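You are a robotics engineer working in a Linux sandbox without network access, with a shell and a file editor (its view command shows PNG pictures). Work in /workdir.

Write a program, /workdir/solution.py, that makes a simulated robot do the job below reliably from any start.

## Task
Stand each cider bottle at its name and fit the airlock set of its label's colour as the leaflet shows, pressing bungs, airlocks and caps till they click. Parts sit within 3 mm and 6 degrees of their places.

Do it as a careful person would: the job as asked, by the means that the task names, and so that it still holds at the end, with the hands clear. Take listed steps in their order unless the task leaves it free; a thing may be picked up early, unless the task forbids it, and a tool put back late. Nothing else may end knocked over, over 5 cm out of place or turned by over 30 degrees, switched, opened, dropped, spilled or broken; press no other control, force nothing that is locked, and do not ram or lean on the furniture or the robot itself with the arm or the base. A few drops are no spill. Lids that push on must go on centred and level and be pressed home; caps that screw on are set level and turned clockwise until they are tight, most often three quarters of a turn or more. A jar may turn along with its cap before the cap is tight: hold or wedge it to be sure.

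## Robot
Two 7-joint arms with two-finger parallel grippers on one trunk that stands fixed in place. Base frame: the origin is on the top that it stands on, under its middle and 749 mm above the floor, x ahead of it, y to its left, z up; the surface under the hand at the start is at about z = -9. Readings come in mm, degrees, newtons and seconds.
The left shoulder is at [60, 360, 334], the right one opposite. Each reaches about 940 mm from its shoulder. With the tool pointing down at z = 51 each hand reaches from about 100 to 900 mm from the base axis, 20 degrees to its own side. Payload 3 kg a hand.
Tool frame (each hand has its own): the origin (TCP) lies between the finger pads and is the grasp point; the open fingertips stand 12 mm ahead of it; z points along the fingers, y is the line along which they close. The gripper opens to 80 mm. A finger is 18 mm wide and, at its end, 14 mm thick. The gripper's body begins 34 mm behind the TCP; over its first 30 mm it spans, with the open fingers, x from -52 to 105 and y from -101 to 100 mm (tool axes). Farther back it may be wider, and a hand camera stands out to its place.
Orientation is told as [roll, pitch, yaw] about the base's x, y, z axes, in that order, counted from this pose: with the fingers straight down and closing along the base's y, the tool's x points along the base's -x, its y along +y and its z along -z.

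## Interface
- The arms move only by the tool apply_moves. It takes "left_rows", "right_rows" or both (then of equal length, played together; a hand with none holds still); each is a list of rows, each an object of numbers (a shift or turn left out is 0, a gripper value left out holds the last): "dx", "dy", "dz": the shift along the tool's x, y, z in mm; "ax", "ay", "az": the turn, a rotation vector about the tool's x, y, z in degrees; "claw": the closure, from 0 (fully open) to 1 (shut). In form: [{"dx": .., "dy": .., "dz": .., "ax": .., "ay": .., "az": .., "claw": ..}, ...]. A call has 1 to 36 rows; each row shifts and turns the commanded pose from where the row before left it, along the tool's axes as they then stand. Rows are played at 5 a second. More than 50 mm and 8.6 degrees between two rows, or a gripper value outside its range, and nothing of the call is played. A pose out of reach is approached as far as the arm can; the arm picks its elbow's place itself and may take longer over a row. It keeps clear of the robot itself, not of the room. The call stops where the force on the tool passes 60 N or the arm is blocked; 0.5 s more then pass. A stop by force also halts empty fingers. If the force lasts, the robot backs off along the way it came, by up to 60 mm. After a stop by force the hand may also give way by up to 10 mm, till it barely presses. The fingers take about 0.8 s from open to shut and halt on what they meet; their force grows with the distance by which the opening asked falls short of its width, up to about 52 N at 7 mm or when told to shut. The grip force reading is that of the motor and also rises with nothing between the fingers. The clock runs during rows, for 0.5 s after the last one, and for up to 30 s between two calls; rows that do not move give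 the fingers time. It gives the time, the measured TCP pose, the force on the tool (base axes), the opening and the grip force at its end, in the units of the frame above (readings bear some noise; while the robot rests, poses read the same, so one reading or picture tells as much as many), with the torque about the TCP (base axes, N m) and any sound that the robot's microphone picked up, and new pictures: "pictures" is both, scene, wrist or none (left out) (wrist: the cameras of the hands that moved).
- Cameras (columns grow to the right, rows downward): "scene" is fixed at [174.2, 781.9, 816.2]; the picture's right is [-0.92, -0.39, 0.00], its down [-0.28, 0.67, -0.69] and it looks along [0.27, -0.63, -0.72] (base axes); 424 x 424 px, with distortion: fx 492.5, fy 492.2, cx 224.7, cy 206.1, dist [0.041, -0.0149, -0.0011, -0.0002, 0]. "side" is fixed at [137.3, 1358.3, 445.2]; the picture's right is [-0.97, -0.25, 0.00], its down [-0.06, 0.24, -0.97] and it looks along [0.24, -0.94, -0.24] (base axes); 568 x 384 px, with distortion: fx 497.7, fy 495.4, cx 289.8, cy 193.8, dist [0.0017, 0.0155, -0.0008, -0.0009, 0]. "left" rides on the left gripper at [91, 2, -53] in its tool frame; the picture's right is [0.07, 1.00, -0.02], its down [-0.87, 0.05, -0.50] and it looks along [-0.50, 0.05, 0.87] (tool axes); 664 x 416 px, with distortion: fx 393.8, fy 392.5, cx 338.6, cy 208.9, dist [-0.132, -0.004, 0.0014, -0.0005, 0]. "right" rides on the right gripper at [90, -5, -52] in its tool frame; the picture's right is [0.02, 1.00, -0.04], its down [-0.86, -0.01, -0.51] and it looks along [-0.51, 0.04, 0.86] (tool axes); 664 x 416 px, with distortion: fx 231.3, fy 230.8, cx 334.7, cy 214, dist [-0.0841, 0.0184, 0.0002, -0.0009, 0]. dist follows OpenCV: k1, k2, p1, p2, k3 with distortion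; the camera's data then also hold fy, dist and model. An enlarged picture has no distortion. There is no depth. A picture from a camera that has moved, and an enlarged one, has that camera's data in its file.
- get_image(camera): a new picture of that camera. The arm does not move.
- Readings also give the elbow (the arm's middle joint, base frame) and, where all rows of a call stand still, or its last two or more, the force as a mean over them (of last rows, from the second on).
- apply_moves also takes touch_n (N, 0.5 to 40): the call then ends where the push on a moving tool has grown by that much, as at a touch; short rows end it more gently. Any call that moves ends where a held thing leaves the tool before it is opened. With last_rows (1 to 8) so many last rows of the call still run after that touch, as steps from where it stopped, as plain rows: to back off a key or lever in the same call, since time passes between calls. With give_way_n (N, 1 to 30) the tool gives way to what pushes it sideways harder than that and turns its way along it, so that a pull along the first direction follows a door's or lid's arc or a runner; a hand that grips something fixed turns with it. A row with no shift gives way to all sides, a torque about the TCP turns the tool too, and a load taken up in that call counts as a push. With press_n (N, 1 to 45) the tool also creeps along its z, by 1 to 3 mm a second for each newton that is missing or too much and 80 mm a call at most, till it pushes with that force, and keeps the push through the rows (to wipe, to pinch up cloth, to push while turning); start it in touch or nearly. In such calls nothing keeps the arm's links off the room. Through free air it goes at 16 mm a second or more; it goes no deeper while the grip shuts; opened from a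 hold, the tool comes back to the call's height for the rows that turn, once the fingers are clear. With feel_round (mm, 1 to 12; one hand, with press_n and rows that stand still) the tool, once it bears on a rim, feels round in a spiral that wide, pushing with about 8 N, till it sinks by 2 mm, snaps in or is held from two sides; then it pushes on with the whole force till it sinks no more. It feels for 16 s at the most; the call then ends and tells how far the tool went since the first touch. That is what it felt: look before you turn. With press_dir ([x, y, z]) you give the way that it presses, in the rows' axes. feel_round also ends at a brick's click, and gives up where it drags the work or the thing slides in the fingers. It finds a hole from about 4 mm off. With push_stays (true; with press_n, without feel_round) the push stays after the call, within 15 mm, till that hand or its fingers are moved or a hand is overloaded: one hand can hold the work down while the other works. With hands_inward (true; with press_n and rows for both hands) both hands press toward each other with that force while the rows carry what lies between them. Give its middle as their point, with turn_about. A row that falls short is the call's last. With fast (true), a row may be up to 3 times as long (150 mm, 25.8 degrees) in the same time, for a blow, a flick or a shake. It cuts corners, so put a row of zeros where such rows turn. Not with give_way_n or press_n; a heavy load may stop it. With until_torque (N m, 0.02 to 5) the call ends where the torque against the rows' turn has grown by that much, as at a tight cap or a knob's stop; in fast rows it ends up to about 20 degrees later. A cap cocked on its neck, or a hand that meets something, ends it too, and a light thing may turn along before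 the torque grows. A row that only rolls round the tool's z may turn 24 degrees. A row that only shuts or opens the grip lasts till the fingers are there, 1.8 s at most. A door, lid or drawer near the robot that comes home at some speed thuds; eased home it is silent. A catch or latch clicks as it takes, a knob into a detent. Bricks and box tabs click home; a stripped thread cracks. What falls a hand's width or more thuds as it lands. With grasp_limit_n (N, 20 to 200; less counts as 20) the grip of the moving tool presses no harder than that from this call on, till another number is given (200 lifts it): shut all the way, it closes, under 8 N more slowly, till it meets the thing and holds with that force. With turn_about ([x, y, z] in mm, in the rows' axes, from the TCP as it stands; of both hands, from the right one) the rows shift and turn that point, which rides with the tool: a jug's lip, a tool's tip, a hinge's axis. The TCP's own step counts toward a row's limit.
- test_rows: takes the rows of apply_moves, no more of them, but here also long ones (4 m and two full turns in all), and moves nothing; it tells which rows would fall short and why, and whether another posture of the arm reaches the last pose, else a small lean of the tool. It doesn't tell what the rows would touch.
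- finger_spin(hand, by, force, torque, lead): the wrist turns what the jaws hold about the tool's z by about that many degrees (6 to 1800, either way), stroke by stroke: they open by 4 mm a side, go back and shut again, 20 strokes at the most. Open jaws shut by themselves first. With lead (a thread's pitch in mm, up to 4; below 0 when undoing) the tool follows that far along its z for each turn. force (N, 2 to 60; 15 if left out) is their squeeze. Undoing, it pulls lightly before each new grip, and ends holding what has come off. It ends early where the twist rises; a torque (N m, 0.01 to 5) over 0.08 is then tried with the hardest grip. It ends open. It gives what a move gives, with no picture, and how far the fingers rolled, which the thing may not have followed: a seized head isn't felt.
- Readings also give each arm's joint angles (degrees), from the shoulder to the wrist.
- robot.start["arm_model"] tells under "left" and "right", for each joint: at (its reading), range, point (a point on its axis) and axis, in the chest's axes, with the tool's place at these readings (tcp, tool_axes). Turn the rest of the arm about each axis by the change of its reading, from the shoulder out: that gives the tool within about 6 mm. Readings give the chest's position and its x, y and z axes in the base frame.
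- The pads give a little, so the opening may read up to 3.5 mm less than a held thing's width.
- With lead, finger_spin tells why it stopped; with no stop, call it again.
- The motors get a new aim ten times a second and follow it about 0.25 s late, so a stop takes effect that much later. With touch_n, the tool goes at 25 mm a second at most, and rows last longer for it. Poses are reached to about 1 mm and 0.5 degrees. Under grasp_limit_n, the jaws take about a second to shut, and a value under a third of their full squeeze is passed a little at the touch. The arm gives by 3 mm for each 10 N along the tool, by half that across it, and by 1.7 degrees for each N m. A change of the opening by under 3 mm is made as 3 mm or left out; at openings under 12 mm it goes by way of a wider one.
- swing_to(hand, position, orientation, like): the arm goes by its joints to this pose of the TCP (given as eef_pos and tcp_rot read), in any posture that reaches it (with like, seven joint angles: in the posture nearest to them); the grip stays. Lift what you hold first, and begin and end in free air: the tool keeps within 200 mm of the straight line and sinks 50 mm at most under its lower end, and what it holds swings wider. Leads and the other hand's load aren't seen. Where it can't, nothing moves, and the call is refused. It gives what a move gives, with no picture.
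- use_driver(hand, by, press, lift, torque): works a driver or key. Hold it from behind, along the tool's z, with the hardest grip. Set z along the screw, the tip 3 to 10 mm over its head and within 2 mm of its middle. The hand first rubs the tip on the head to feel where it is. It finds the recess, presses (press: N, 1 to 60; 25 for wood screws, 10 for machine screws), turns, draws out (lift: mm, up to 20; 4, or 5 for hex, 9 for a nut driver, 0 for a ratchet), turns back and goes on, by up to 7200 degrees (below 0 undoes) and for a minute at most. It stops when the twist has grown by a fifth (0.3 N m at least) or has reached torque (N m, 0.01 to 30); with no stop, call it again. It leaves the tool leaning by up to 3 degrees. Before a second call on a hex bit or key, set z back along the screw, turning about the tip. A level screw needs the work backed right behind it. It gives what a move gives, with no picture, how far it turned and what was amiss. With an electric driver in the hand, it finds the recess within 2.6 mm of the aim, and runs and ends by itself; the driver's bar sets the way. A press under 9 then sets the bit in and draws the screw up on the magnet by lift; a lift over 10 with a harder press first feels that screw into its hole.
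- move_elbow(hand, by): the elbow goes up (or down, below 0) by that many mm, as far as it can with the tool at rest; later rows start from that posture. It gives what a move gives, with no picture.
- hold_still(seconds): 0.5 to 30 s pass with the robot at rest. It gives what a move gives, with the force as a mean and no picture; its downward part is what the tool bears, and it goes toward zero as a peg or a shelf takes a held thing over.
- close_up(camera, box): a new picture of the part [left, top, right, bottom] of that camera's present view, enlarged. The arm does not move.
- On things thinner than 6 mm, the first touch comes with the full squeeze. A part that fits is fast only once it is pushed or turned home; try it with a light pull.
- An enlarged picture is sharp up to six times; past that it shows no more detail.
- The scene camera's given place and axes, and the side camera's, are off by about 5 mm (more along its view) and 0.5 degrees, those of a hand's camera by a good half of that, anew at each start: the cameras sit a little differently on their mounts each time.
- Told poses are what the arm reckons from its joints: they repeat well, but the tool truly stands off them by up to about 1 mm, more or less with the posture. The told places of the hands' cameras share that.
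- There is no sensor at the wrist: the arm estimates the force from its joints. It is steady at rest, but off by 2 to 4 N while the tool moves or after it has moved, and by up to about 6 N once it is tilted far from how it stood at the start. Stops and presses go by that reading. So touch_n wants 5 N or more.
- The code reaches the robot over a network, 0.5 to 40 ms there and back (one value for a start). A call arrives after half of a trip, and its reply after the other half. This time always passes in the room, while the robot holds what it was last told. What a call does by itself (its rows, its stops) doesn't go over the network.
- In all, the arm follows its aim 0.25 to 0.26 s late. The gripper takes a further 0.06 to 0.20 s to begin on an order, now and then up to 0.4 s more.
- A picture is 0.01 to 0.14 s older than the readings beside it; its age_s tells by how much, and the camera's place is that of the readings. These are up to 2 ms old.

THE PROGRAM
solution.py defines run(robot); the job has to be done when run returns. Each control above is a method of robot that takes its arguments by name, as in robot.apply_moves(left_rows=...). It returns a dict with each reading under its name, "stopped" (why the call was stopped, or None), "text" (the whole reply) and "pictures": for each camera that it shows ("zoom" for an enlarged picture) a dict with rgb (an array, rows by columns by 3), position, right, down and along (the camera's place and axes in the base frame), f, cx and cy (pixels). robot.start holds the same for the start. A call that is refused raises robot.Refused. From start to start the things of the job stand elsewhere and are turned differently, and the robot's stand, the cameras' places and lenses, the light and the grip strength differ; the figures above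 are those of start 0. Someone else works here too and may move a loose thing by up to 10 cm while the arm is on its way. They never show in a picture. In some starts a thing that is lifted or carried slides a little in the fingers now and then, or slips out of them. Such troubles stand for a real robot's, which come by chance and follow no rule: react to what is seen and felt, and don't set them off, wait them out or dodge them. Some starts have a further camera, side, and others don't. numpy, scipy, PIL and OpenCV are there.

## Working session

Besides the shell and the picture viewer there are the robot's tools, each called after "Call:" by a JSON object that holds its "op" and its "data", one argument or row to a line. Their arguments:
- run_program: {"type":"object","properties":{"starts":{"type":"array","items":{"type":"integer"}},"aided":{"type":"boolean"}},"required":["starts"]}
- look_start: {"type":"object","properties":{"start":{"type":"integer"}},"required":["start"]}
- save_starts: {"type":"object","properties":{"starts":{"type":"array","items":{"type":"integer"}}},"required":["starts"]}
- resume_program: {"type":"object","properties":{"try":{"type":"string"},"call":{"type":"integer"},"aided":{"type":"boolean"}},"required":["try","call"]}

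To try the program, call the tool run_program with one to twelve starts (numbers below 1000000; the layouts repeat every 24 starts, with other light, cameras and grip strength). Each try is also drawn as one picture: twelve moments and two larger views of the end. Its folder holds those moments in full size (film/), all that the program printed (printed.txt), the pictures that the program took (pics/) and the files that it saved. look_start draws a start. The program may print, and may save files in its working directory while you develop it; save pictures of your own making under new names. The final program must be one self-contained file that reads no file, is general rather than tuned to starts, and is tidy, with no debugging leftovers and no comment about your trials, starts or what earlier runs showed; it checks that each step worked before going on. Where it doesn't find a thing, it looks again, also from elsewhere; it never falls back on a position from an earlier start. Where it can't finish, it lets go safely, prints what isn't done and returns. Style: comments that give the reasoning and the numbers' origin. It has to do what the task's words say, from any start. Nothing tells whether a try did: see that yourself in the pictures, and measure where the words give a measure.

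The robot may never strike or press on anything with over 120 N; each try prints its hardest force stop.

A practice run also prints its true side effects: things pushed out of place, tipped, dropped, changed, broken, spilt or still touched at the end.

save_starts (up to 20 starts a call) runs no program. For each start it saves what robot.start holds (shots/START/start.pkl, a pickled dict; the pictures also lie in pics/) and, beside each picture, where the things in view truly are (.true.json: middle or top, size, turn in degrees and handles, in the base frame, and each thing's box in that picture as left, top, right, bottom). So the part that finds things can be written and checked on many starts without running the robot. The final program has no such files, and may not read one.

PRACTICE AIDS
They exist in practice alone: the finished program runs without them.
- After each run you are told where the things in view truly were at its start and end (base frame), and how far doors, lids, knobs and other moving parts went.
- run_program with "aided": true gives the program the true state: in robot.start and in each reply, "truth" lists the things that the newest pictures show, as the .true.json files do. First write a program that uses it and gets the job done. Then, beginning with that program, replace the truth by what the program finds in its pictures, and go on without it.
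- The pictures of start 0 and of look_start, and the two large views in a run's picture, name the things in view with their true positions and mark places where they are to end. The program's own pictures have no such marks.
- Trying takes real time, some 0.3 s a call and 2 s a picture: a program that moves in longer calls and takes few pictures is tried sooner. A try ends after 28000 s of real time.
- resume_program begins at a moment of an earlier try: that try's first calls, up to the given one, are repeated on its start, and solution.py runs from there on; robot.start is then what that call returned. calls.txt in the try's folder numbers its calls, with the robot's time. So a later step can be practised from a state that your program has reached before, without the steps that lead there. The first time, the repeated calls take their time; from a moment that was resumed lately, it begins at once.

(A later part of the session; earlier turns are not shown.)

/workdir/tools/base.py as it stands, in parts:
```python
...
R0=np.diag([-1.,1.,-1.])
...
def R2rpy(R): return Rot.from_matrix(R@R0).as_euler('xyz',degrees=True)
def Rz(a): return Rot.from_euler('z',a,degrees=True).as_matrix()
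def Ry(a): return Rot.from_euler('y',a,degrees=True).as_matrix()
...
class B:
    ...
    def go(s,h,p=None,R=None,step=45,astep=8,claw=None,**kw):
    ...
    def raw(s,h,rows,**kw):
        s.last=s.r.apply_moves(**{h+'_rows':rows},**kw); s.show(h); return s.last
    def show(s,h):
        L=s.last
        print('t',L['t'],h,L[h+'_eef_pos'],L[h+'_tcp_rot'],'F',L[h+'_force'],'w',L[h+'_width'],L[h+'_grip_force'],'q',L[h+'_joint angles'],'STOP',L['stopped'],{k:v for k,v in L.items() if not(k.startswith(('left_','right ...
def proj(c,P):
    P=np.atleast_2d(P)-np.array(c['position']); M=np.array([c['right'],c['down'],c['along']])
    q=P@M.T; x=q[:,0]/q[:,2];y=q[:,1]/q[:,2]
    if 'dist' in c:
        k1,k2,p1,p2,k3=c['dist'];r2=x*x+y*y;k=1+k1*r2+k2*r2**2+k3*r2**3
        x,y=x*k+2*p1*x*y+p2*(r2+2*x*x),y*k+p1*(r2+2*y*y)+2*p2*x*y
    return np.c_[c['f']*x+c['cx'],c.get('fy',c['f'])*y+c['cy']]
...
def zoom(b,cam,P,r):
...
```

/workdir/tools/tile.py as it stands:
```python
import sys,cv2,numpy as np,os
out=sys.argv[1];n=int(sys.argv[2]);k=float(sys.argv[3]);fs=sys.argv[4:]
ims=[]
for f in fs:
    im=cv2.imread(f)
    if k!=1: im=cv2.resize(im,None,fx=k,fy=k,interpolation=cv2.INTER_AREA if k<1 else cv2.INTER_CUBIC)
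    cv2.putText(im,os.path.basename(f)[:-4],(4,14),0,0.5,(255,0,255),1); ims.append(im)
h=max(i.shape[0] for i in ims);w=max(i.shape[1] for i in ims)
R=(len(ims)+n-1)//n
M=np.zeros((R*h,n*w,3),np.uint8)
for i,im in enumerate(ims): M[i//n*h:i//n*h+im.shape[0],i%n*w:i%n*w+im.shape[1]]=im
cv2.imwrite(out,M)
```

Call:
{"op": "run_program", "data": {
  "starts": [0]
}}

```text
start 0: the program ran to its end; ended at 30 s after 37 calls; force stops 0; side effects: none; picture: runs/004_start0/film.png
truly, at the start (base frame, mm): bottle caddy middle [336.0, 257.0, 7.0], turned -106.0 degrees; apple cider bottle middle [408.0, 469.0, 65.0], turned 79.0 degrees; airlock bell middle [467.0, 183.0, 8.0], turned 66.0 degrees; pear cider bottle middle [507.0, 369.0, 65.0], turned 163.0 degrees; airlock bell middle [315.0, -4.0, 8.0], turned 6.0 degrees; cherry cider bottle middle [513.0, 473.0, 65.0], turned 155.0 degrees; airlock bell middle [462.0, -268.0, 8.0], turned 161.0 degrees; green bung middle [341.0, 48.0, 4.0], turned 72.0 degrees; green airlock middle [336.0, -245.0, 7.0], turned -36.0 degrees; green airlock cap middle [160.0, -167.0, -3.0], turned 158.0 degrees; yellow bung middle [161.0, 100.0, 4.0], turned 27.0 degrees; yellow airlock middle [479.0, -20.0, 7.0], turned -22.0 degrees; yellow airlock cap middle [261.0, 60.0, -3.0], turned 117.0 degrees; red bung middle [394.0, 45.0, 4.0], turned -124.0 degrees; red airlock middle [494.0, -166.0, 7.0], turned 88.0 degrees; red airlock cap middle [334.0, -314.0, -3.0], turned -109.0 degrees
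truly, at the end (base frame, mm): bottle caddy middle [336.0, 257.0, 7.0], turned -106.0 degrees; apple cider bottle middle [408.0, 469.0, 65.0], turned 79.0 degrees; airlock bell middle [467.0, 183.0, 8.0], turned 66.0 degrees; pear cider bottle middle [507.0, 369.0, 65.0], turned 163.0 degrees; airlock bell middle [315.0, -4.0, 8.0], turned 6.0 degrees; cherry cider bottle middle [513.0, 473.0, 65.0], turned 155.0 degrees; airlock bell middle [462.0, -268.0, 8.0], turned 161.0 degrees; green bung middle [341.0, 48.0, 4.0], turned 72.0 degrees; green airlock middle [336.0, -245.0, 7.0], turned -36.0 degrees; green airlock cap middle [160.0, -167.0, -3.0], turned 158.0 degrees; yellow bung middle [161.0, 100.0, 4.0], turned 27.0 degrees; yellow airlock middle [479.0, -20.0, 7.0], turned -22.0 degrees; yellow airlock cap middle [261.0, 60.0, -3.0], turned 117.0 degrees; red bung middle [394.0, 45.0, 4.0], turned -124.0 degrees; red airlock middle [494.0, -166.0, 7.0], turned 88.0 degrees; airlock holder middle [406.0, -142.0, 6.0], turned -104.0 degrees
n f, cx and cy of its own (383, 568, 3) 844.0
side [216, 124, 303, 210] 4.43 times; it has an f, cx and cy of its own (383, 568, 3) 2205.6
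t 16.6 left [381.1, 599.8, 250.3] [-0.2, 0.0, 104.2] F [0.0, 0.9, -1.8] w 80.1 0.0 q [-32.1, -19.0, -4.8, 152.1, -2.0, 46.6, 68.9] STOP None {"left joints allow a turn about the tool's z of": [320.0, -60.0]}
side [138, 0, 379, 225] 1.70 times; it has an f, cx and cy of its own (383, 568, 3) 844.0
side [216, 124, 303, 210] 4.43 times; it has an f, cx and cy of its own (383, 568, 3) 2205.6
t 18.3 left [381.1, 599.9, 250.2] [-0.2, 0.0, 104.2] F [0.2, 0.8, -1.6] w 0.0 38.4 q [-32.1, -19.0, -4.8, 152.1, -2.0, 46.6, 68.9] STOP None {"left joints allow a turn about the tool's z of": [320.0, -60.0]}
t 19.0 left [381.1, 599.9, 250.2] [-0.2, 0.0, 104.2] F [0.2, 0.9, -1.6] w 0.0 38.0 q [-32.1, -19.0, -4.8, 152.1, -2.0, 46.6, 68.9] STOP None {"left joints allow a turn about the tool's z of": [320.0, -60.0]}
side [216, 124, 303, 210] 4.43 times; it has an f, cx and cy of its own (383, 568, 3) 2205.6
t 21.2 right [330.0, -119.6, 150.3] [-0.1, 0.0, 0.1] F [1.7, 0.5, 1.4] w 80.1 0.0 q [-3.6, -15.3, 50.6, 162.2, 23.9, 30.0, 24.8] STOP None {"right joints allow a turn about the tool's z of": [120.0, -250.0]}
t 22.5 right [431.5, -166.7, 69.4] [0.0, 10.1, 0.0] F [-1.3, 2.1, 0.9] w 80.1 0.1 q [-16.2, 18.5, 38.8, 145.8, -15.5, 29.9, 36.3] STOP None {"right joints allow a turn about the tool's z of": [90.0, -280.0]}
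t 23.7 right [519.3, -165.9, 111.2] [0.3, 29.9, -0.2] F [1.4, 1.5, 0.8] w 80.1 0.2 q [-17.3, 32.7, 38.9, 115.2, -9.6, 67.2, 28.1] STOP None {"right joints allow a turn about the tool's z of": [100.0, -270.0]}
right [263, 177, 394, 308] 3.10 times; it has an f, cx and cy of its own (415, 664, 3) 718.1
t 25.3 right [329.4, -121.3, 149.8] [-0.2, -0.5, 0.1] F [-0.2, 1.6, -0.5] w 80.1 0.1 q [-7.6, -17.1, 55.6, 162.3, 27.7, 30.3, 22.4] STOP None {"right joints allow a turn about the tool's z of": [120.0, -250.0]}
t 28.2 right [161.2, 21.1, 110.4] [0.4, -19.9, 90.2] F [1.6, 1.7, 2.2] w 80.1 0.2 q [29.9, 9.3, 57.1, 154.9, 89.9, -5.7, -95.9] STOP None {"right joints allow a turn about the tool's z of": [300.0, -350.0]}
t 29.4 right [161.1, 49.8, 49.9] [0.2, -20.2, 89.7] F [0.6, 0.6, 0.7] w 80.1 0.1 q [75.2, 21.6, 8.5, 138.1, 132.6, -0.6, -139.8] STOP None {"right joints allow a turn about the tool's z of": [290.0, -90.0]}
right [294, 245, 367, 318] 5.53 times; it has an f, cx and cy of its own (415, 664, 3) 1278.9
real 27.805958032608032
```

```bash
cd /workdir; head -22 runs/004_start0/printed.txt | cut -c1-420; ls runs/004_start0/pics/*.png | tr '\n' ' '; python3 tools/tile.py view/a.png 3 1 $(ls runs/004_start0/pics/*.png | grep -v 000_ | head -12)
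```

```text
t 1.4 right [479.2, -330.0, 330.3] [0.2, 0.0, 0.1] F [0.2, 2.7, -0.5] w 80.1 0.1 q [-19.1, -23.6, 21.7, 141.8, 10.0, 60.7, -4.2] STOP None {"right joints allow a turn about the tool's z of": [160.0, -220.0]}
t 3.3 left [335.5, 257.2, 230.1] [0.0, -0.1, -16.1] F [-0.6, 1.2, -1.0] w 80.1 0.1 q [13.9, -39.4, 7.8, 170.8, 6.7, 48.4, -0.5] STOP None {"left joints allow a turn about the tool's z of": [260.0, -160.0]}
t 4.0 left [336.0, 257.2, 230.3] [-0.1, 0.0, -16.0] F [-0.7, 1.3, -1.2] w 80.1 0.1 q [13.9, -39.2, 7.8, 170.7, 6.7, 48.5, -0.5] STOP None {"left joints allow a turn about the tool's z of": [260.0, -160.0]}
t 4.7 left [336.5, 256.2, 229.9] [-0.1, 0.0, -16.0] F [-0.7, 0.1, -1.0] w 80.1 0.0 q [14.0, -39.0, 7.9, 170.6, 6.7, 48.4, -0.4] STOP None {"left joints allow a turn about the tool's z of": [260.0, -160.0]}
t 5.5 left [336.3, 257.2, 229.9] [-0.1, 0.0, -16.0] F [-0.1, 0.4, -0.6] w 80.1 0.1 q [13.9, -39.2, 7.8, 170.7, 6.7, 48.4, -0.5] STOP None {"left joints allow a turn about the tool's z of": [260.0, -160.0]}
t 6.6 left [336.3, 257.2, 229.9] [-0.1, 0.0, -16.0] F [-0.1, 0.4, -0.7] w 80.1 0.0 q [13.9, -39.2, 7.8, 170.7, 6.7, 48.4, -0.5] STOP None {"left joints allow a turn about the tool's z of": [260.0, -160.0]}
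t 7.4 left [335.2, 257.6, 229.9] [-0.1, 0.0, -16.0] F [-0.3, 0.0, 0.0] w 80.1 0.1 q [13.9, -39.4, 7.8, 170.9, 6.7, 48.5, -0.5] STOP None {"left joints allow a turn about the tool's z of": [260.0, -160.0]}
t 8.1 left [335.3, 257.7, 229.9] [-0.1, 0.0, -16.0] F [-0.1, -0.1, 0.1] w 80.1 0.0 q [13.9, -39.4, 7.8, 170.9, 6.7, 48.5, -0.5] STOP None {"left joints allow a turn about the tool's z of": [260.0, -160.0]}
t 8.8 left [335.3, 257.6, 229.9] [-0.1, 0.0, -16.0] F [-0.3, -0.1, 0.4] w 80.1 0.1 q [13.9, -39.4, 7.8, 170.9, 6.7, 48.5, -0.5] STOP None {"left joints allow a turn about the tool's z of": [260.0, -160.0]}
t 9.6 left [335.3, 257.6, 229.9] [-0.1, 0.0, -16.0] F [-0.3, 0.1, 0.3] w 80.1 0.2 q [13.9, -39.4, 7.8, 170.9, 6.7, 48.5, -0.5] STOP None {"left joints allow a turn about the tool's z of": [260.0, -160.0]}
t 10.3 left [336.2, 257.9, 229.7] [-0.1, 0.0, -16.0] F [-0.6, 0.5, -0.1] w 80.1 0.0 q [13.8, -39.2, 7.7, 170.7, 6.6, 48.4, -0.6] STOP None {"left joints allow a turn about the tool's z of": [260.0, -160.0]}
t 11.1 left [335.3, 257.5, 229.6] [-0.1, 0.0, -16.0] F [-0.9, -0.4, -0.7] w 80.1 0.0 q [13.9, -39.4, 7.8, 170.9, 6.7, 48.5, -0.5] STOP None {"left joints allow a turn about the tool's z of": [260.0, -160.0]}
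real 6.474806308746338
real 7.537942171096802
left [84, 0, 549, 369] 0.99 times; it has an f, cx and cy of its own (415, 664, 3) 391.8
real 8.288944005966187
{'stopped': None, 'text': 'left hand would fall short: row 1 (row 1: the arm would meet the other arm; short by 384.0 mm and 0.0 degrees; no clear posture reaches the last pose from here)', 'left hand would fall short': 'row 1 (row 1: the arm would meet the other arm; short by 384.0 mm and 0.0 degrees; no clear posture reaches the last pose from here)', 'pictures': {}}
{'stopped': None, 'text': 'left hand would fall short: row 3 (row 3: joint 2, 7 at its end (1 is at the shoulder); short by 1.0 mm and 32.0 degrees; another posture of the arm reaches the last pose)', 'left hand would fall short': 'row 3 (row 3: joint 2, 7 at its end (1 is at the shoulder); short by 1.0 mm and 32.0 degrees; another posture of the arm reaches the last pose)', 'pictures': {}}
t 13.4 left [378.9, 599.8, 252.5] [0.3, 0.2, 14.0] F [0.4, -0.2, -0.9] w 80.1 0.0 q [-18.8, -20.3, -18.4, 151.9, -8.9, 47.9, -16.1] STOP None {"left joints allow a turn about the tool's z of": [230.0, -180.0]}
side [138, 0, 379, 225] 1.70 times; it has an f, cx and cy of its own (383, 568, 3) 844.0
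side [216, 124, 303, 210] 4.43 times; it has an f, cx and cy of its own (383, 568, 3) 2205.6
t 16.6 left [381.1, 599.8, 250.3] [-0.2, 0.0, 104.2] F [0.0, 0.9, -1.8] w 80.1 0.0 q [-32.1, -19.0, -4.8, 152.1, -2.0, 46.6, 68.9] STOP None {"left joints allow a turn about the tool's z of": [320.0, -60.0]}
runs/004_start0/pics/000_left.png runs/004_start0/pics/000_right.png runs/004_start0/pics/000_scene.png runs/004_start0/pics/000_side.png runs/004_start0/pics/015_left.png runs/004_start0/pics/016_zoom.png runs/004_start0/pics/020_zoom.png runs/004_start0/pics/021_zoom.png runs/004_start0/pics/024_zoom.png runs/004_start0/pics/025_zoom.png runs/004_start0/pics/028_zoom.png runs/004_start0/pics/029_left.png runs/004_start0/pics/033_right.png runs/004_start0/pics/035_zoom.png runs/004_start0/pics/040_zoom.png runs/004_start0/pics/041_right.png runs/004_start0/pics/042_side.png 
```

View /workdir/view/a.png

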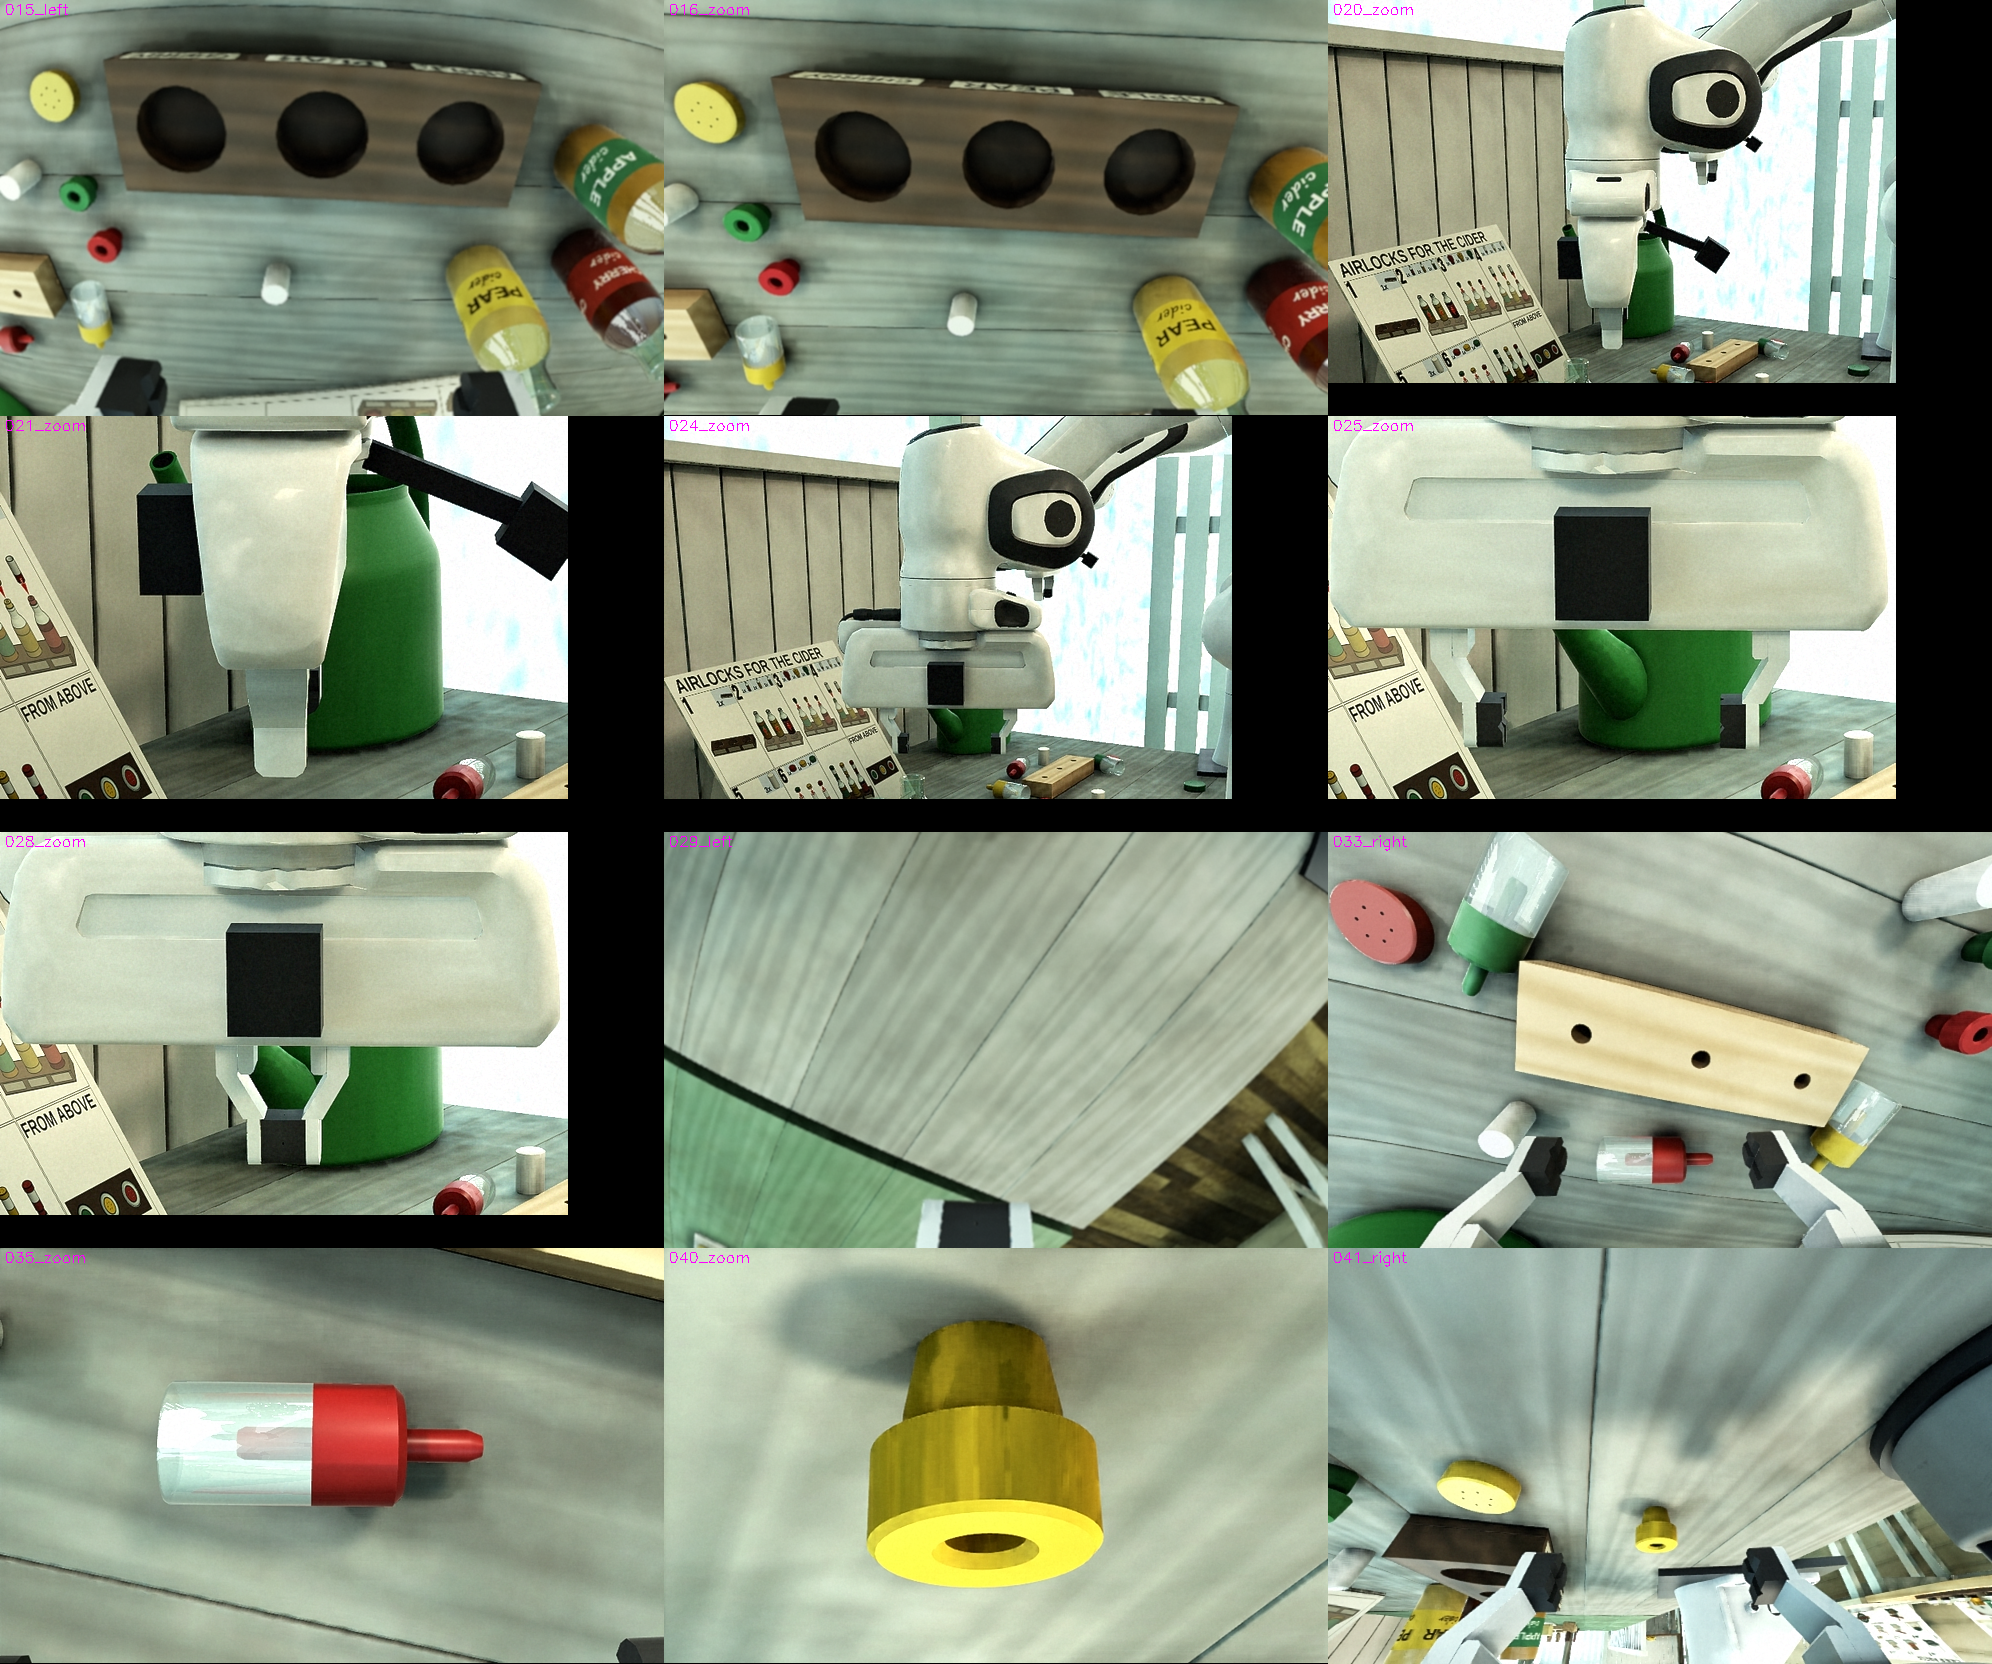

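```bash
cd /workdir; cat > tools/m.py <<'E'
import json,numpy as np,cv2
def load(f):
    c=json.load(open(f+'.json'));c={k:(np.array(v) if isinstance(v,list) else v) for k,v in c.items()};c['rgb']=cv2.imread(f+'.png')[:,:,::-1].copy();return c
def bp(c,u,v,z):
    d=c['along']+c['right']*(u-c['cx'])/c['f']+c['down']*(v-c['cy'])/c['f']
    return c['position']+d*(z-c['position'][2])/d[2]
E
python3 -c "
import sys;sys.path.insert(0,'tools')
from m import *
np.set_printoptions(precision=1,suppress=True)
c=load('runs/004_start0/pics/016_zoom')
for u,v in [(108,77),(577,106),(535,237),(140,219)]: print(bp(c,u,v,23))
g=c['rgb'].astype(float)
m=(g[...,0]<45).astype(np.uint8)
for k in cv2.findContours(m,0,1)[0]:
    if cv2.contourArea(k)>3000:
        P=np.array([bp(c,u,v,23)[:2] for u,v in k[:,0]]).astype(np.float32); print(cv2.fitEllipse(P))
c=load('runs/004_start0/pics/035_zoom')
for u,v in [(165,135),(165,256),(313,135),(313,257),(397,137),(397,257),(406,148),(410,181),(410,213),(466,182),(466,213),(483,188),(483,207),(240,195)]: print((u,v),bp(c,u,v,7.4))
"
cat tools/base.py > solution.py; cat >> solution.py <<'E'
def snd(b):
    return [l for l in b.last['text'].split('\n') if not l.startswith(('left','right','chest','t:'))]
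def run(robot):
    b=B(robot)
    Z=-7.3;s=293/300
    a=np.radians(-7);u=np.array([np.cos(a),np.sin(a)]);C=np.array([254,175.])
    top=Z+150*s
    h='left'
    b.go('right',[400,-400,350],R0)
    # pear bottle (236,421)
    b.go(h,[330,421,260],R0)
    b.go(h,[236,421,top+50],Ry(20)@R0,claw=0.3)
    b.go(h,[236,421,top-12],step=20)
    b.raw(h,[{'claw':1}])
    b.go(h,[236,421,top+60],step=20)
    print(robot.hold_still(seconds=0.5)['left_force'])
    b.go(h,[C[0],C[1],top+60],step=30)
    b.go(h,[C[0],C[1],top+30],step=30)
    robot.get_image(camera='left')
    zoom(b,'side',[*C,100],110)
    b.go(h,[C[0],C[1],top-25],step=5,touch_n=10); print(snd(b))
    zoom(b,'side',[*C,top],50)
    b.raw(h,[{'claw':0.3}])
    b.go(h,[C[0],C[1],top+60],step=30)
    r=zoom(b,'left',[*C,top],40);print([t for t in r['truth'] if 'pear' in t['name'] or 'caddy' in t['name']])
    zoom(b,'side',[*C,top-10],35)
    # yellow bung (268,0)
    b.go(h,[268,0,top+60],Rz(-45)@R0,claw=0.4)
    b.go(h,[268,0,Z+24],step=25)
    b.raw(h,[{'claw':1}])
    b.go(h,[268,0,top+60])
    b.go(h,[*C,top+50])
    b.go(h,[*C,top+30])
    robot.get_image(camera='left')
    zoom(b,'side',[*C,top+10],35)
    b.go(h,[*C,top+5],step=2,touch_n=8); print(snd(b))
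    zoom(b,'side',[*C,top+10],35)
    for f in (10,20,30,44):
        b.raw(h,[{}]*5,press_n=f); print(snd(b))
    r=zoom(b,'side',[*C,top+10],35);print([t for t in r['truth'] if 'pear' in t['name'] or 'yellow' in t['name']])
    b.raw(h,[{'claw':0.4}])
    b.go(h,[*C,top+70])
    zoom(b,'left',[*C,top],40)
    r=zoom(b,'side',[*C,top],35);print([t for t in r['truth'] if 'pear' in t['name'] or 'yellow' in t['name']])
E
sed -i "s/,{k:v for k,v in L.items() if not(k.startswith(('left_','right_','chest'))/,{k:v for k,v in L.items() if not(k.startswith(('left','right','chest'))/" tools/base.py solution.py
```

```text
[250.7 132.4  23. ]
[328.9 417.1  23. ]
[423.2 391.6  23. ]
[344.3 105.1  23. ]
((362.9807434082031, 355.71917724609375), (62.04036331176758, 62.36220169067383), 60.19679260253906)
((336.8565979003906, 260.5663757324219), (62.151859283447266, 62.45389938354492), 46.985565185546875)
((310.5982360839844, 165.7222137451172), (62.30265808105469, 62.39259719848633), 140.93643188476562)
((276.9052429199219, 263.1617736816406), (13.07848072052002, 229.5769805908203), 164.02053833007812)
(165, 135) [ 474.1 -211.1    7.4]
(165, 256) [ 506.4 -211.5    7.4]
(313, 135) [ 474.6 -171.7    7.4]
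(313, 257) [ 507.6 -172.1    7.4]
(397, 137) [ 475.5 -149.     7.4]
(397, 257) [ 508.1 -149.3    7.4]
(406, 148) [ 478.5 -146.5    7.4]
(410, 181) [ 487.5 -145.6    7.4]
(410, 213) [ 496.2 -145.7    7.4]
(466, 182) [ 488.  -130.3    7.4]
(466, 213) [ 496.5 -130.3    7.4]
(483, 188) [ 489.7 -125.6    7.4]
(483, 207) [ 494.9 -125.6    7.4]
(240, 195) [ 490.5 -191.4    7.4]
```

Call:
{"op": "run_program", "data": {
  "starts": [5],
  "aided": true
}}

```text
start 5: the program ran to its end; ended at 56 s after 40 calls; force stops 0; side effects: none; picture: runs/005_start5/film.png
truly, at the start (base frame, mm): bottle caddy middle [254.0, 175.0, 8.0], turned -7.0 degrees; apple cider bottle middle [355.0, 469.0, 66.0], turned -44.0 degrees; airlock bell middle [381.0, -121.0, 9.0], turned -6.0 degrees; pear cider bottle middle [236.0, 421.0, 66.0], turned -27.0 degrees; airlock bell middle [469.0, 40.0, 9.0], turned -84.0 degrees; cherry cider bottle middle [438.0, 365.0, 66.0], turned 164.0 degrees; airlock bell middle [408.0, -166.0, 9.0], turned -78.0 degrees; green bung middle [170.0, -238.0, 5.0], turned 2.0 degrees; green airlock middle [480.0, -379.0, 9.0], turned -155.0 degrees; green airlock cap middle [249.0, -221.0, -2.0], turned 44.0 degrees; yellow bung middle [268.0, 0.0, 5.0], turned -176.0 degrees; yellow airlock middle [543.0, -90.0, 41.0], turned -163.0 degrees; yellow airlock cap middle [357.0, -433.0, -2.0], turned -126.0 degrees; red bung middle [415.0, 275.0, 5.0], turned -50.0 degrees; red airlock middle [374.0, -261.0, 9.0], turned -93.0 degrees; red airlock cap middle [66.0, -220.0, -2.0], turned 124.0 degrees
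truly, at the end (base frame, mm): bottle caddy middle [254.0, 175.0, 8.0], turned -7.0 degrees; apple cider bottle middle [355.0, 469.0, 66.0], turned -44.0 degrees; airlock bell middle [381.0, -121.0, 9.0], turned -6.0 degrees; pear cider bottle middle [236.0, 421.0, 66.0], turned -27.0 degrees; airlock bell middle [469.0, 40.0, 9.0], turned -84.0 degrees; cherry cider bottle middle [438.0, 365.0, 66.0], turned 164.0 degrees; airlock bell middle [408.0, -166.0, 9.0], turned -78.0 degrees; green bung middle [170.0, -238.0, 5.0], turned 2.0 degrees; green airlock middle [480.0, -379.0, 9.0], turned -155.0 degrees; green airlock cap middle [249.0, -221.0, -2.0], turned 44.0 degrees; yellow bung middle [268.0, 0.0, 5.0], turned -176.0 degrees; yellow airlock middle [543.0, -90.0, 41.0], turned -163.0 degrees; yellow airlock cap middle [357.0, -433.0, -2.0], turned -126.0 degrees; red bung middle [415.0, 275.0, 5.0], turned -50.0 degrees; red airlock middle [374.0, -261.0, 9.0], turned -93.0 degrees; watering can middle [691.0, -397.0, 143.0], turned -93.0 degrees
-0.2] F [-1.0, 0.2, 0.2] w 0.0 37.0 q [-69.6, -90.6, 70.7, 171.9, 53.1, 102.1, -64.6] STOP None {}
[]
side [294, 180, 333, 218] 10.09 times; it has an f, cx and cy of its own (383, 568, 3) 4857.8
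t 51.4 left [233.4, 417.0, 190.9] [0.1, 19.9, -0.2] F [-1.0, -0.4, 0.3] w 0.0 37.3 q [-71.2, -98.4, 75.2, 172.1, 57.7, 108.4, -68.4] STOP None {}
[]
t 52.1 left [233.4, 417.0, 190.9] [0.1, 19.8, -0.2] F [-0.9, -0.4, 0.4] w 0.0 36.8 q [-71.2, -98.4, 75.2, 172.1, 57.7, 108.4, -68.4] STOP None {}
[]
t 52.9 left [233.4, 417.0, 190.9] [0.1, 19.8, -0.2] F [-0.9, -0.4, 0.5] w 0.0 36.7 q [-71.2, -98.4, 75.2, 172.1, 57.7, 108.4, -68.4] STOP None {}
[]
t 53.6 left [233.4, 417.0, 190.9] [0.1, 19.8, -0.2] F [-0.9, -0.4, 0.5] w 0.0 37.8 q [-71.2, -98.4, 75.2, 172.1, 57.7, 108.4, -68.4] STOP None {}
[]
side [294, 180, 333, 218] 10.09 times; it has an f, cx and cy of its own (383, 568, 3) 4857.8
[{'name': 'pear cider bottle', 'centre': [236.0, 421.0, 66.0], 'size': [60.0, 60.0, 146.0], 'yaw': -27.0, 'tilt': 0, 'foot_top_z': [-7.0, 139.0]}, {'name': 'yellow bung', 'centre': [268.0, 0.0, 5.0], 'size': [27.0, 26.0, 25.0], 'yaw': -176.0, 'tilt': 0, 'foot_top_z': [-7.0, 18.0]}, {'name': 'yellow airlock', 'centre': [543.0, -90.0, 41.0], 'size': [32.0, 32.0, 82.0], 'yaw': -163.0, 'tilt': 0, 'foot_top_z': [0.0, 82.0]}, {'name': 'yellow airlock cap', 'centre': [357.0, -433.0, -2.0], 'size': [39.0, 39.0, 12.0], 'yaw': -126.0, 'tilt': 0, 'foot_top_z': [-7.0, 4.0]}]
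t 54.9 left [233.4, 417.0, 190.8] [0.1, 19.8, -0.2] F [-0.9, -0.4, 0.5] w 48.4 0.1 q [-71.2, -98.4, 75.2, 172.1, 57.7, 108.3, -68.4] STOP None {}
t 55.6 left [233.4, 417.0, 190.8] [0.1, 19.8, -0.2] F [-1.0, -0.4, 0.4] w 48.4 0.1 q [-71.2, -98.4, 75.2, 172.1, 57.7, 108.4, -68.4] STOP None {}
left [0, 216, 18, 385] 1.99 times; it has an f, cx and cy of its own (415, 664, 3) 627.4
side [294, 185, 333, 224] 9.83 times; it has an f, cx and cy of its own (383, 568, 3) 4732.2
[{'name': 'pear cider bottle', 'centre': [236.0, 421.0, 66.0], 'size': [60.0, 60.0, 146.0], 'yaw': -27.0, 'tilt': 0, 'foot_top_z': [-7.0, 139.0]}, {'name': 'yellow bung', 'centre': [268.0, 0.0, 5.0], 'size': [27.0, 26.0, 25.0], 'yaw': -176.0, 'tilt': 0, 'foot_top_z': [-7.0, 18.0]}, {'name': 'yellow airlock', 'centre': [543.0, -90.0, 41.0], 'size': [32.0, 32.0, 82.0], 'yaw': -163.0, 'tilt': 0, 'foot_top_z': [0.0, 82.0]}, {'name': 'yellow airlock cap', 'centre': [357.0, -433.0, -2.0], 'size': [39.0, 39.0, 12.0], 'yaw': -126.0, 'tilt': 0, 'foot_top_z': [-7.0, 4.0]}]
```

```bash
cd /workdir; head -12 runs/005_start5/printed.txt | cut -c1-520
```

```text
t 1.6 right [399.7, -399.7, 350.6] [0.2, -0.2, 0.0] F [0.0, 0.5, -0.2] w 80.0 0.2 q [-1.5, -38.6, -4.7, 151.7, -3.0, 66.7, -4.0] STOP None {}
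t 4.4 left [330.9, 421.7, 260.7] [0.0, 0.0, 0.1] F [-0.6, -0.2, 0.4] w 80.0 0.1 q [-4.5, -47.8, -9.4, 170.4, -8.3, 57.2, -6.3] STOP None {}
t 7.6 left [235.9, 421.4, 188.7] [0.1, 19.9, -0.2] F [-1.3, -0.1, 0.7] w 56.0 0.0 q [-69.6, -88.4, 72.6, 172.7, 54.6, 99.5, -64.4] STOP None {}
t 9.6 left [235.1, 420.4, 171.1] [0.1, 19.8, -0.2] F [-2.0, -0.8, -0.3] w 56.0 0.0 q [-70.7, -96.2, 79.8, 172.9, 62.2, 105.5, -67.6] STOP None {}
t 10.9 left [235.3, 420.7, 171.3] [0.1, 19.8, -0.2] F [-1.8, -0.7, -0.4] w 0.0 36.2 q [-70.8, -96.1, 79.8, 172.8, 62.1, 105.5, -67.6] STOP None {}
t 11.8 left [235.5, 421.0, 199.2] [0.0, 19.8, -0.2] F [-1.2, -0.2, 0.2] w 0.0 36.9 q [-70.6, -90.5, 70.8, 172.0, 53.0, 101.7, -65.5] STOP None {}
[-1.2, -0.1, 0.3]
t 13.5 left [236.7, 417.9, 199.3] [0.1, 19.8, -0.2] F [-1.1, 0.3, 0.7] w 0.0 36.4 q [-69.9, -90.6, 70.7, 171.9, 53.0, 102.0, -64.9] STOP None {}
t 14.3 left [236.6, 418.0, 199.3] [0.1, 19.8, -0.2] F [-1.1, 0.3, 0.7] w 0.0 36.6 q [-69.9, -90.6, 70.7, 171.9, 53.0, 102.0, -64.9] STOP None {}
side [254, 165, 373, 285] 3.19 times; it has an f, cx and cy of its own (383, 568, 3) 1537.7
t 15.7 left [236.6, 416.9, 199.4] [0.1, 19.8, -0.2] F [-1.1, 0.2, 0.2] w 0.0 36.1 q [-69.7, -90.6, 70.7, 171.9, 53.0, 102.2, -64.7] STOP None {}
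[]
```

```bash
cd /workdir; cat > /tmp/a.py <<'E'
import pickle,sys,numpy as np,cv2,re
sys.path.insert(0,'tools')
from base import *
ims=[]
for s,cam in((18,'side'),(12,'scene'),(8,'side'),(22,'side'),(15,'scene'),(23,'side')):
    d=pickle.load(open(f'shots/{s}/start.pkl','rb'));c=d['pictures'][cam]
    im=cv2.resize(c['rgb'][:,:,::-1],None,fx=1,fy=1)
    for z in range(0,1000,100):
        u=proj(c,[0,0,z])[0];cv2.circle(im,tuple(map(int,u)),2,(0,0,255),-1)
    for x in(-100,100):
        u=proj(c,[x,0,0])[0];cv2.circle(im,tuple(map(int,u)),2,(0,255,255),-1)
    cv2.imwrite(f'/tmp/p{s}_{cam}.png',im)
d=pickle.load(open('shots/0/start.pkl','rb'))
def fk(m,q):
    R=np.eye(3);t=np.zeros(3)
    for i in range(7):
        r=Rot.from_rotvec(np.array(m['axis'][i])*(q[i]-m['at'][i]),degrees=True).as_matrix();p=np.array(m['point'][i])
        t=t+R@(p-r@p);R=R@r
    return R@m['tcp']+t+[0.2,-0.1,334.2],R@np.array(m['tool_axes']).T
for l in open('runs/004_start0/printed.txt'):
    if l.startswith('t '):
        h=l.split()[2];v=[eval(x) for x in re.findall(r'\[.*?\]',l)]
        p,R=fk(d['arm_model'][h],v[3]);print(h,np.round(p-v[0],1),np.round(R2rpy(R)-v[1],1))
E
python3 /tmp/a.py | awk 'NR%2==0'; python3 tools/tile.py view/a.png 3 1 /tmp/p18_side.png /tmp/p12_scene.png /tmp/p8_side.png /tmp/p22_side.png /tmp/p15_scene.png /tmp/p23_side.png
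```

```text
left [0.8 0.1 0.6] [-0.1 -0.   0.1]
left [ 0.  -0.   0.2] [ 0.1  0.1 -0.1]
left [ 0.2 -0.1  0.5] [ 0. -0. -0.]
left [-0.   0.  -0.1] [0.  0.1 0. ]
left [-0.   0.1 -0.1] [0.  0.1 0. ]
left [-0.   0.2  0.2] [0.  0.1 0. ]
left [0.3 0.1 0.5] [-0.1 -0.  -0. ]
left [0.3 0.  0.6] [-0.1 -0.  -0. ]
right [ 0.6 -0.1  0.5] [ 0.1 -0.1 -0.1]
right [0.2 0.7 0.5] [ 0.  0. -0.]
right [-0.   0.1  0.2] [ 0.  -0.1 -0.1]
```

View /workdir/view/a.png

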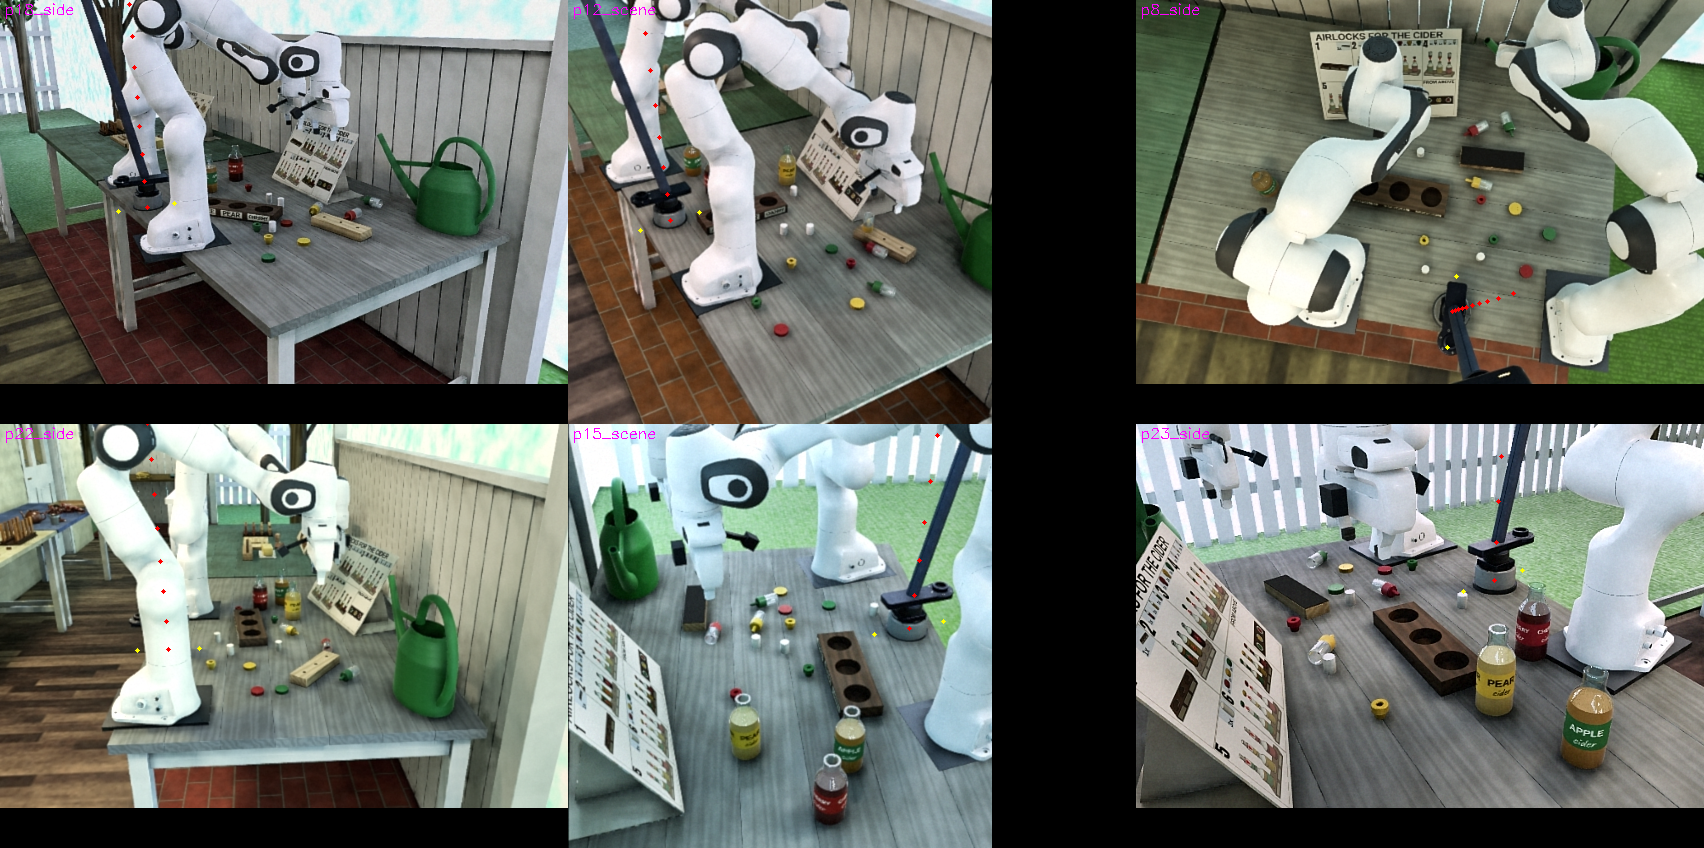

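```bash
cd /workdir; cat > /tmp/a.py <<'E'
import pickle,sys,numpy as np,cv2,re
sys.path.insert(0,'tools')
from base import *
out=[]
for s,cam,z in((5,'scene',0),(15,'scene',0),(20,'scene',0),(8,'side',0),(5,'scene',100),(20,'scene',100)):
    d=pickle.load(open(f'shots/{s}/start.pkl','rb'));c=d['pictures'][cam]
    X,Y=np.meshgrid(np.arange(250,-200,-2.),np.arange(550,-550,-2.),indexing='ij')
    u=proj(c,np.c_[X.ravel(),Y.ravel(),np.full(X.size,z)]).astype(np.float32).reshape(*X.shape,2)
    im=cv2.remap(c['rgb'][:,:,::-1],u[...,0],u[...,1],1)
    P=lambda x,y:(int((550-y)/2),int((250-x)/2))
    if z==0:
      for y in(360,-360):
        cv2.rectangle(im,P(160,y+115),P(-110,y-115),(0,0,255),1);cv2.circle(im,P(60,y),37,(0,255,255),1);cv2.circle(im,P(0,y),48,(0,255,255),1)
      cv2.circle(im,P(0,0),28,(0,0,255),1)
    else: cv2.rectangle(im,P(80,28),P(-105,-28),(0,0,255),1)
    out.append(im)
cv2.imwrite('view/a.png',np.vstack([np.hstack(out[i:i+2]) for i in(0,2,4)]))
E
python3 /tmp/a.py
```

```text
(no output)
```

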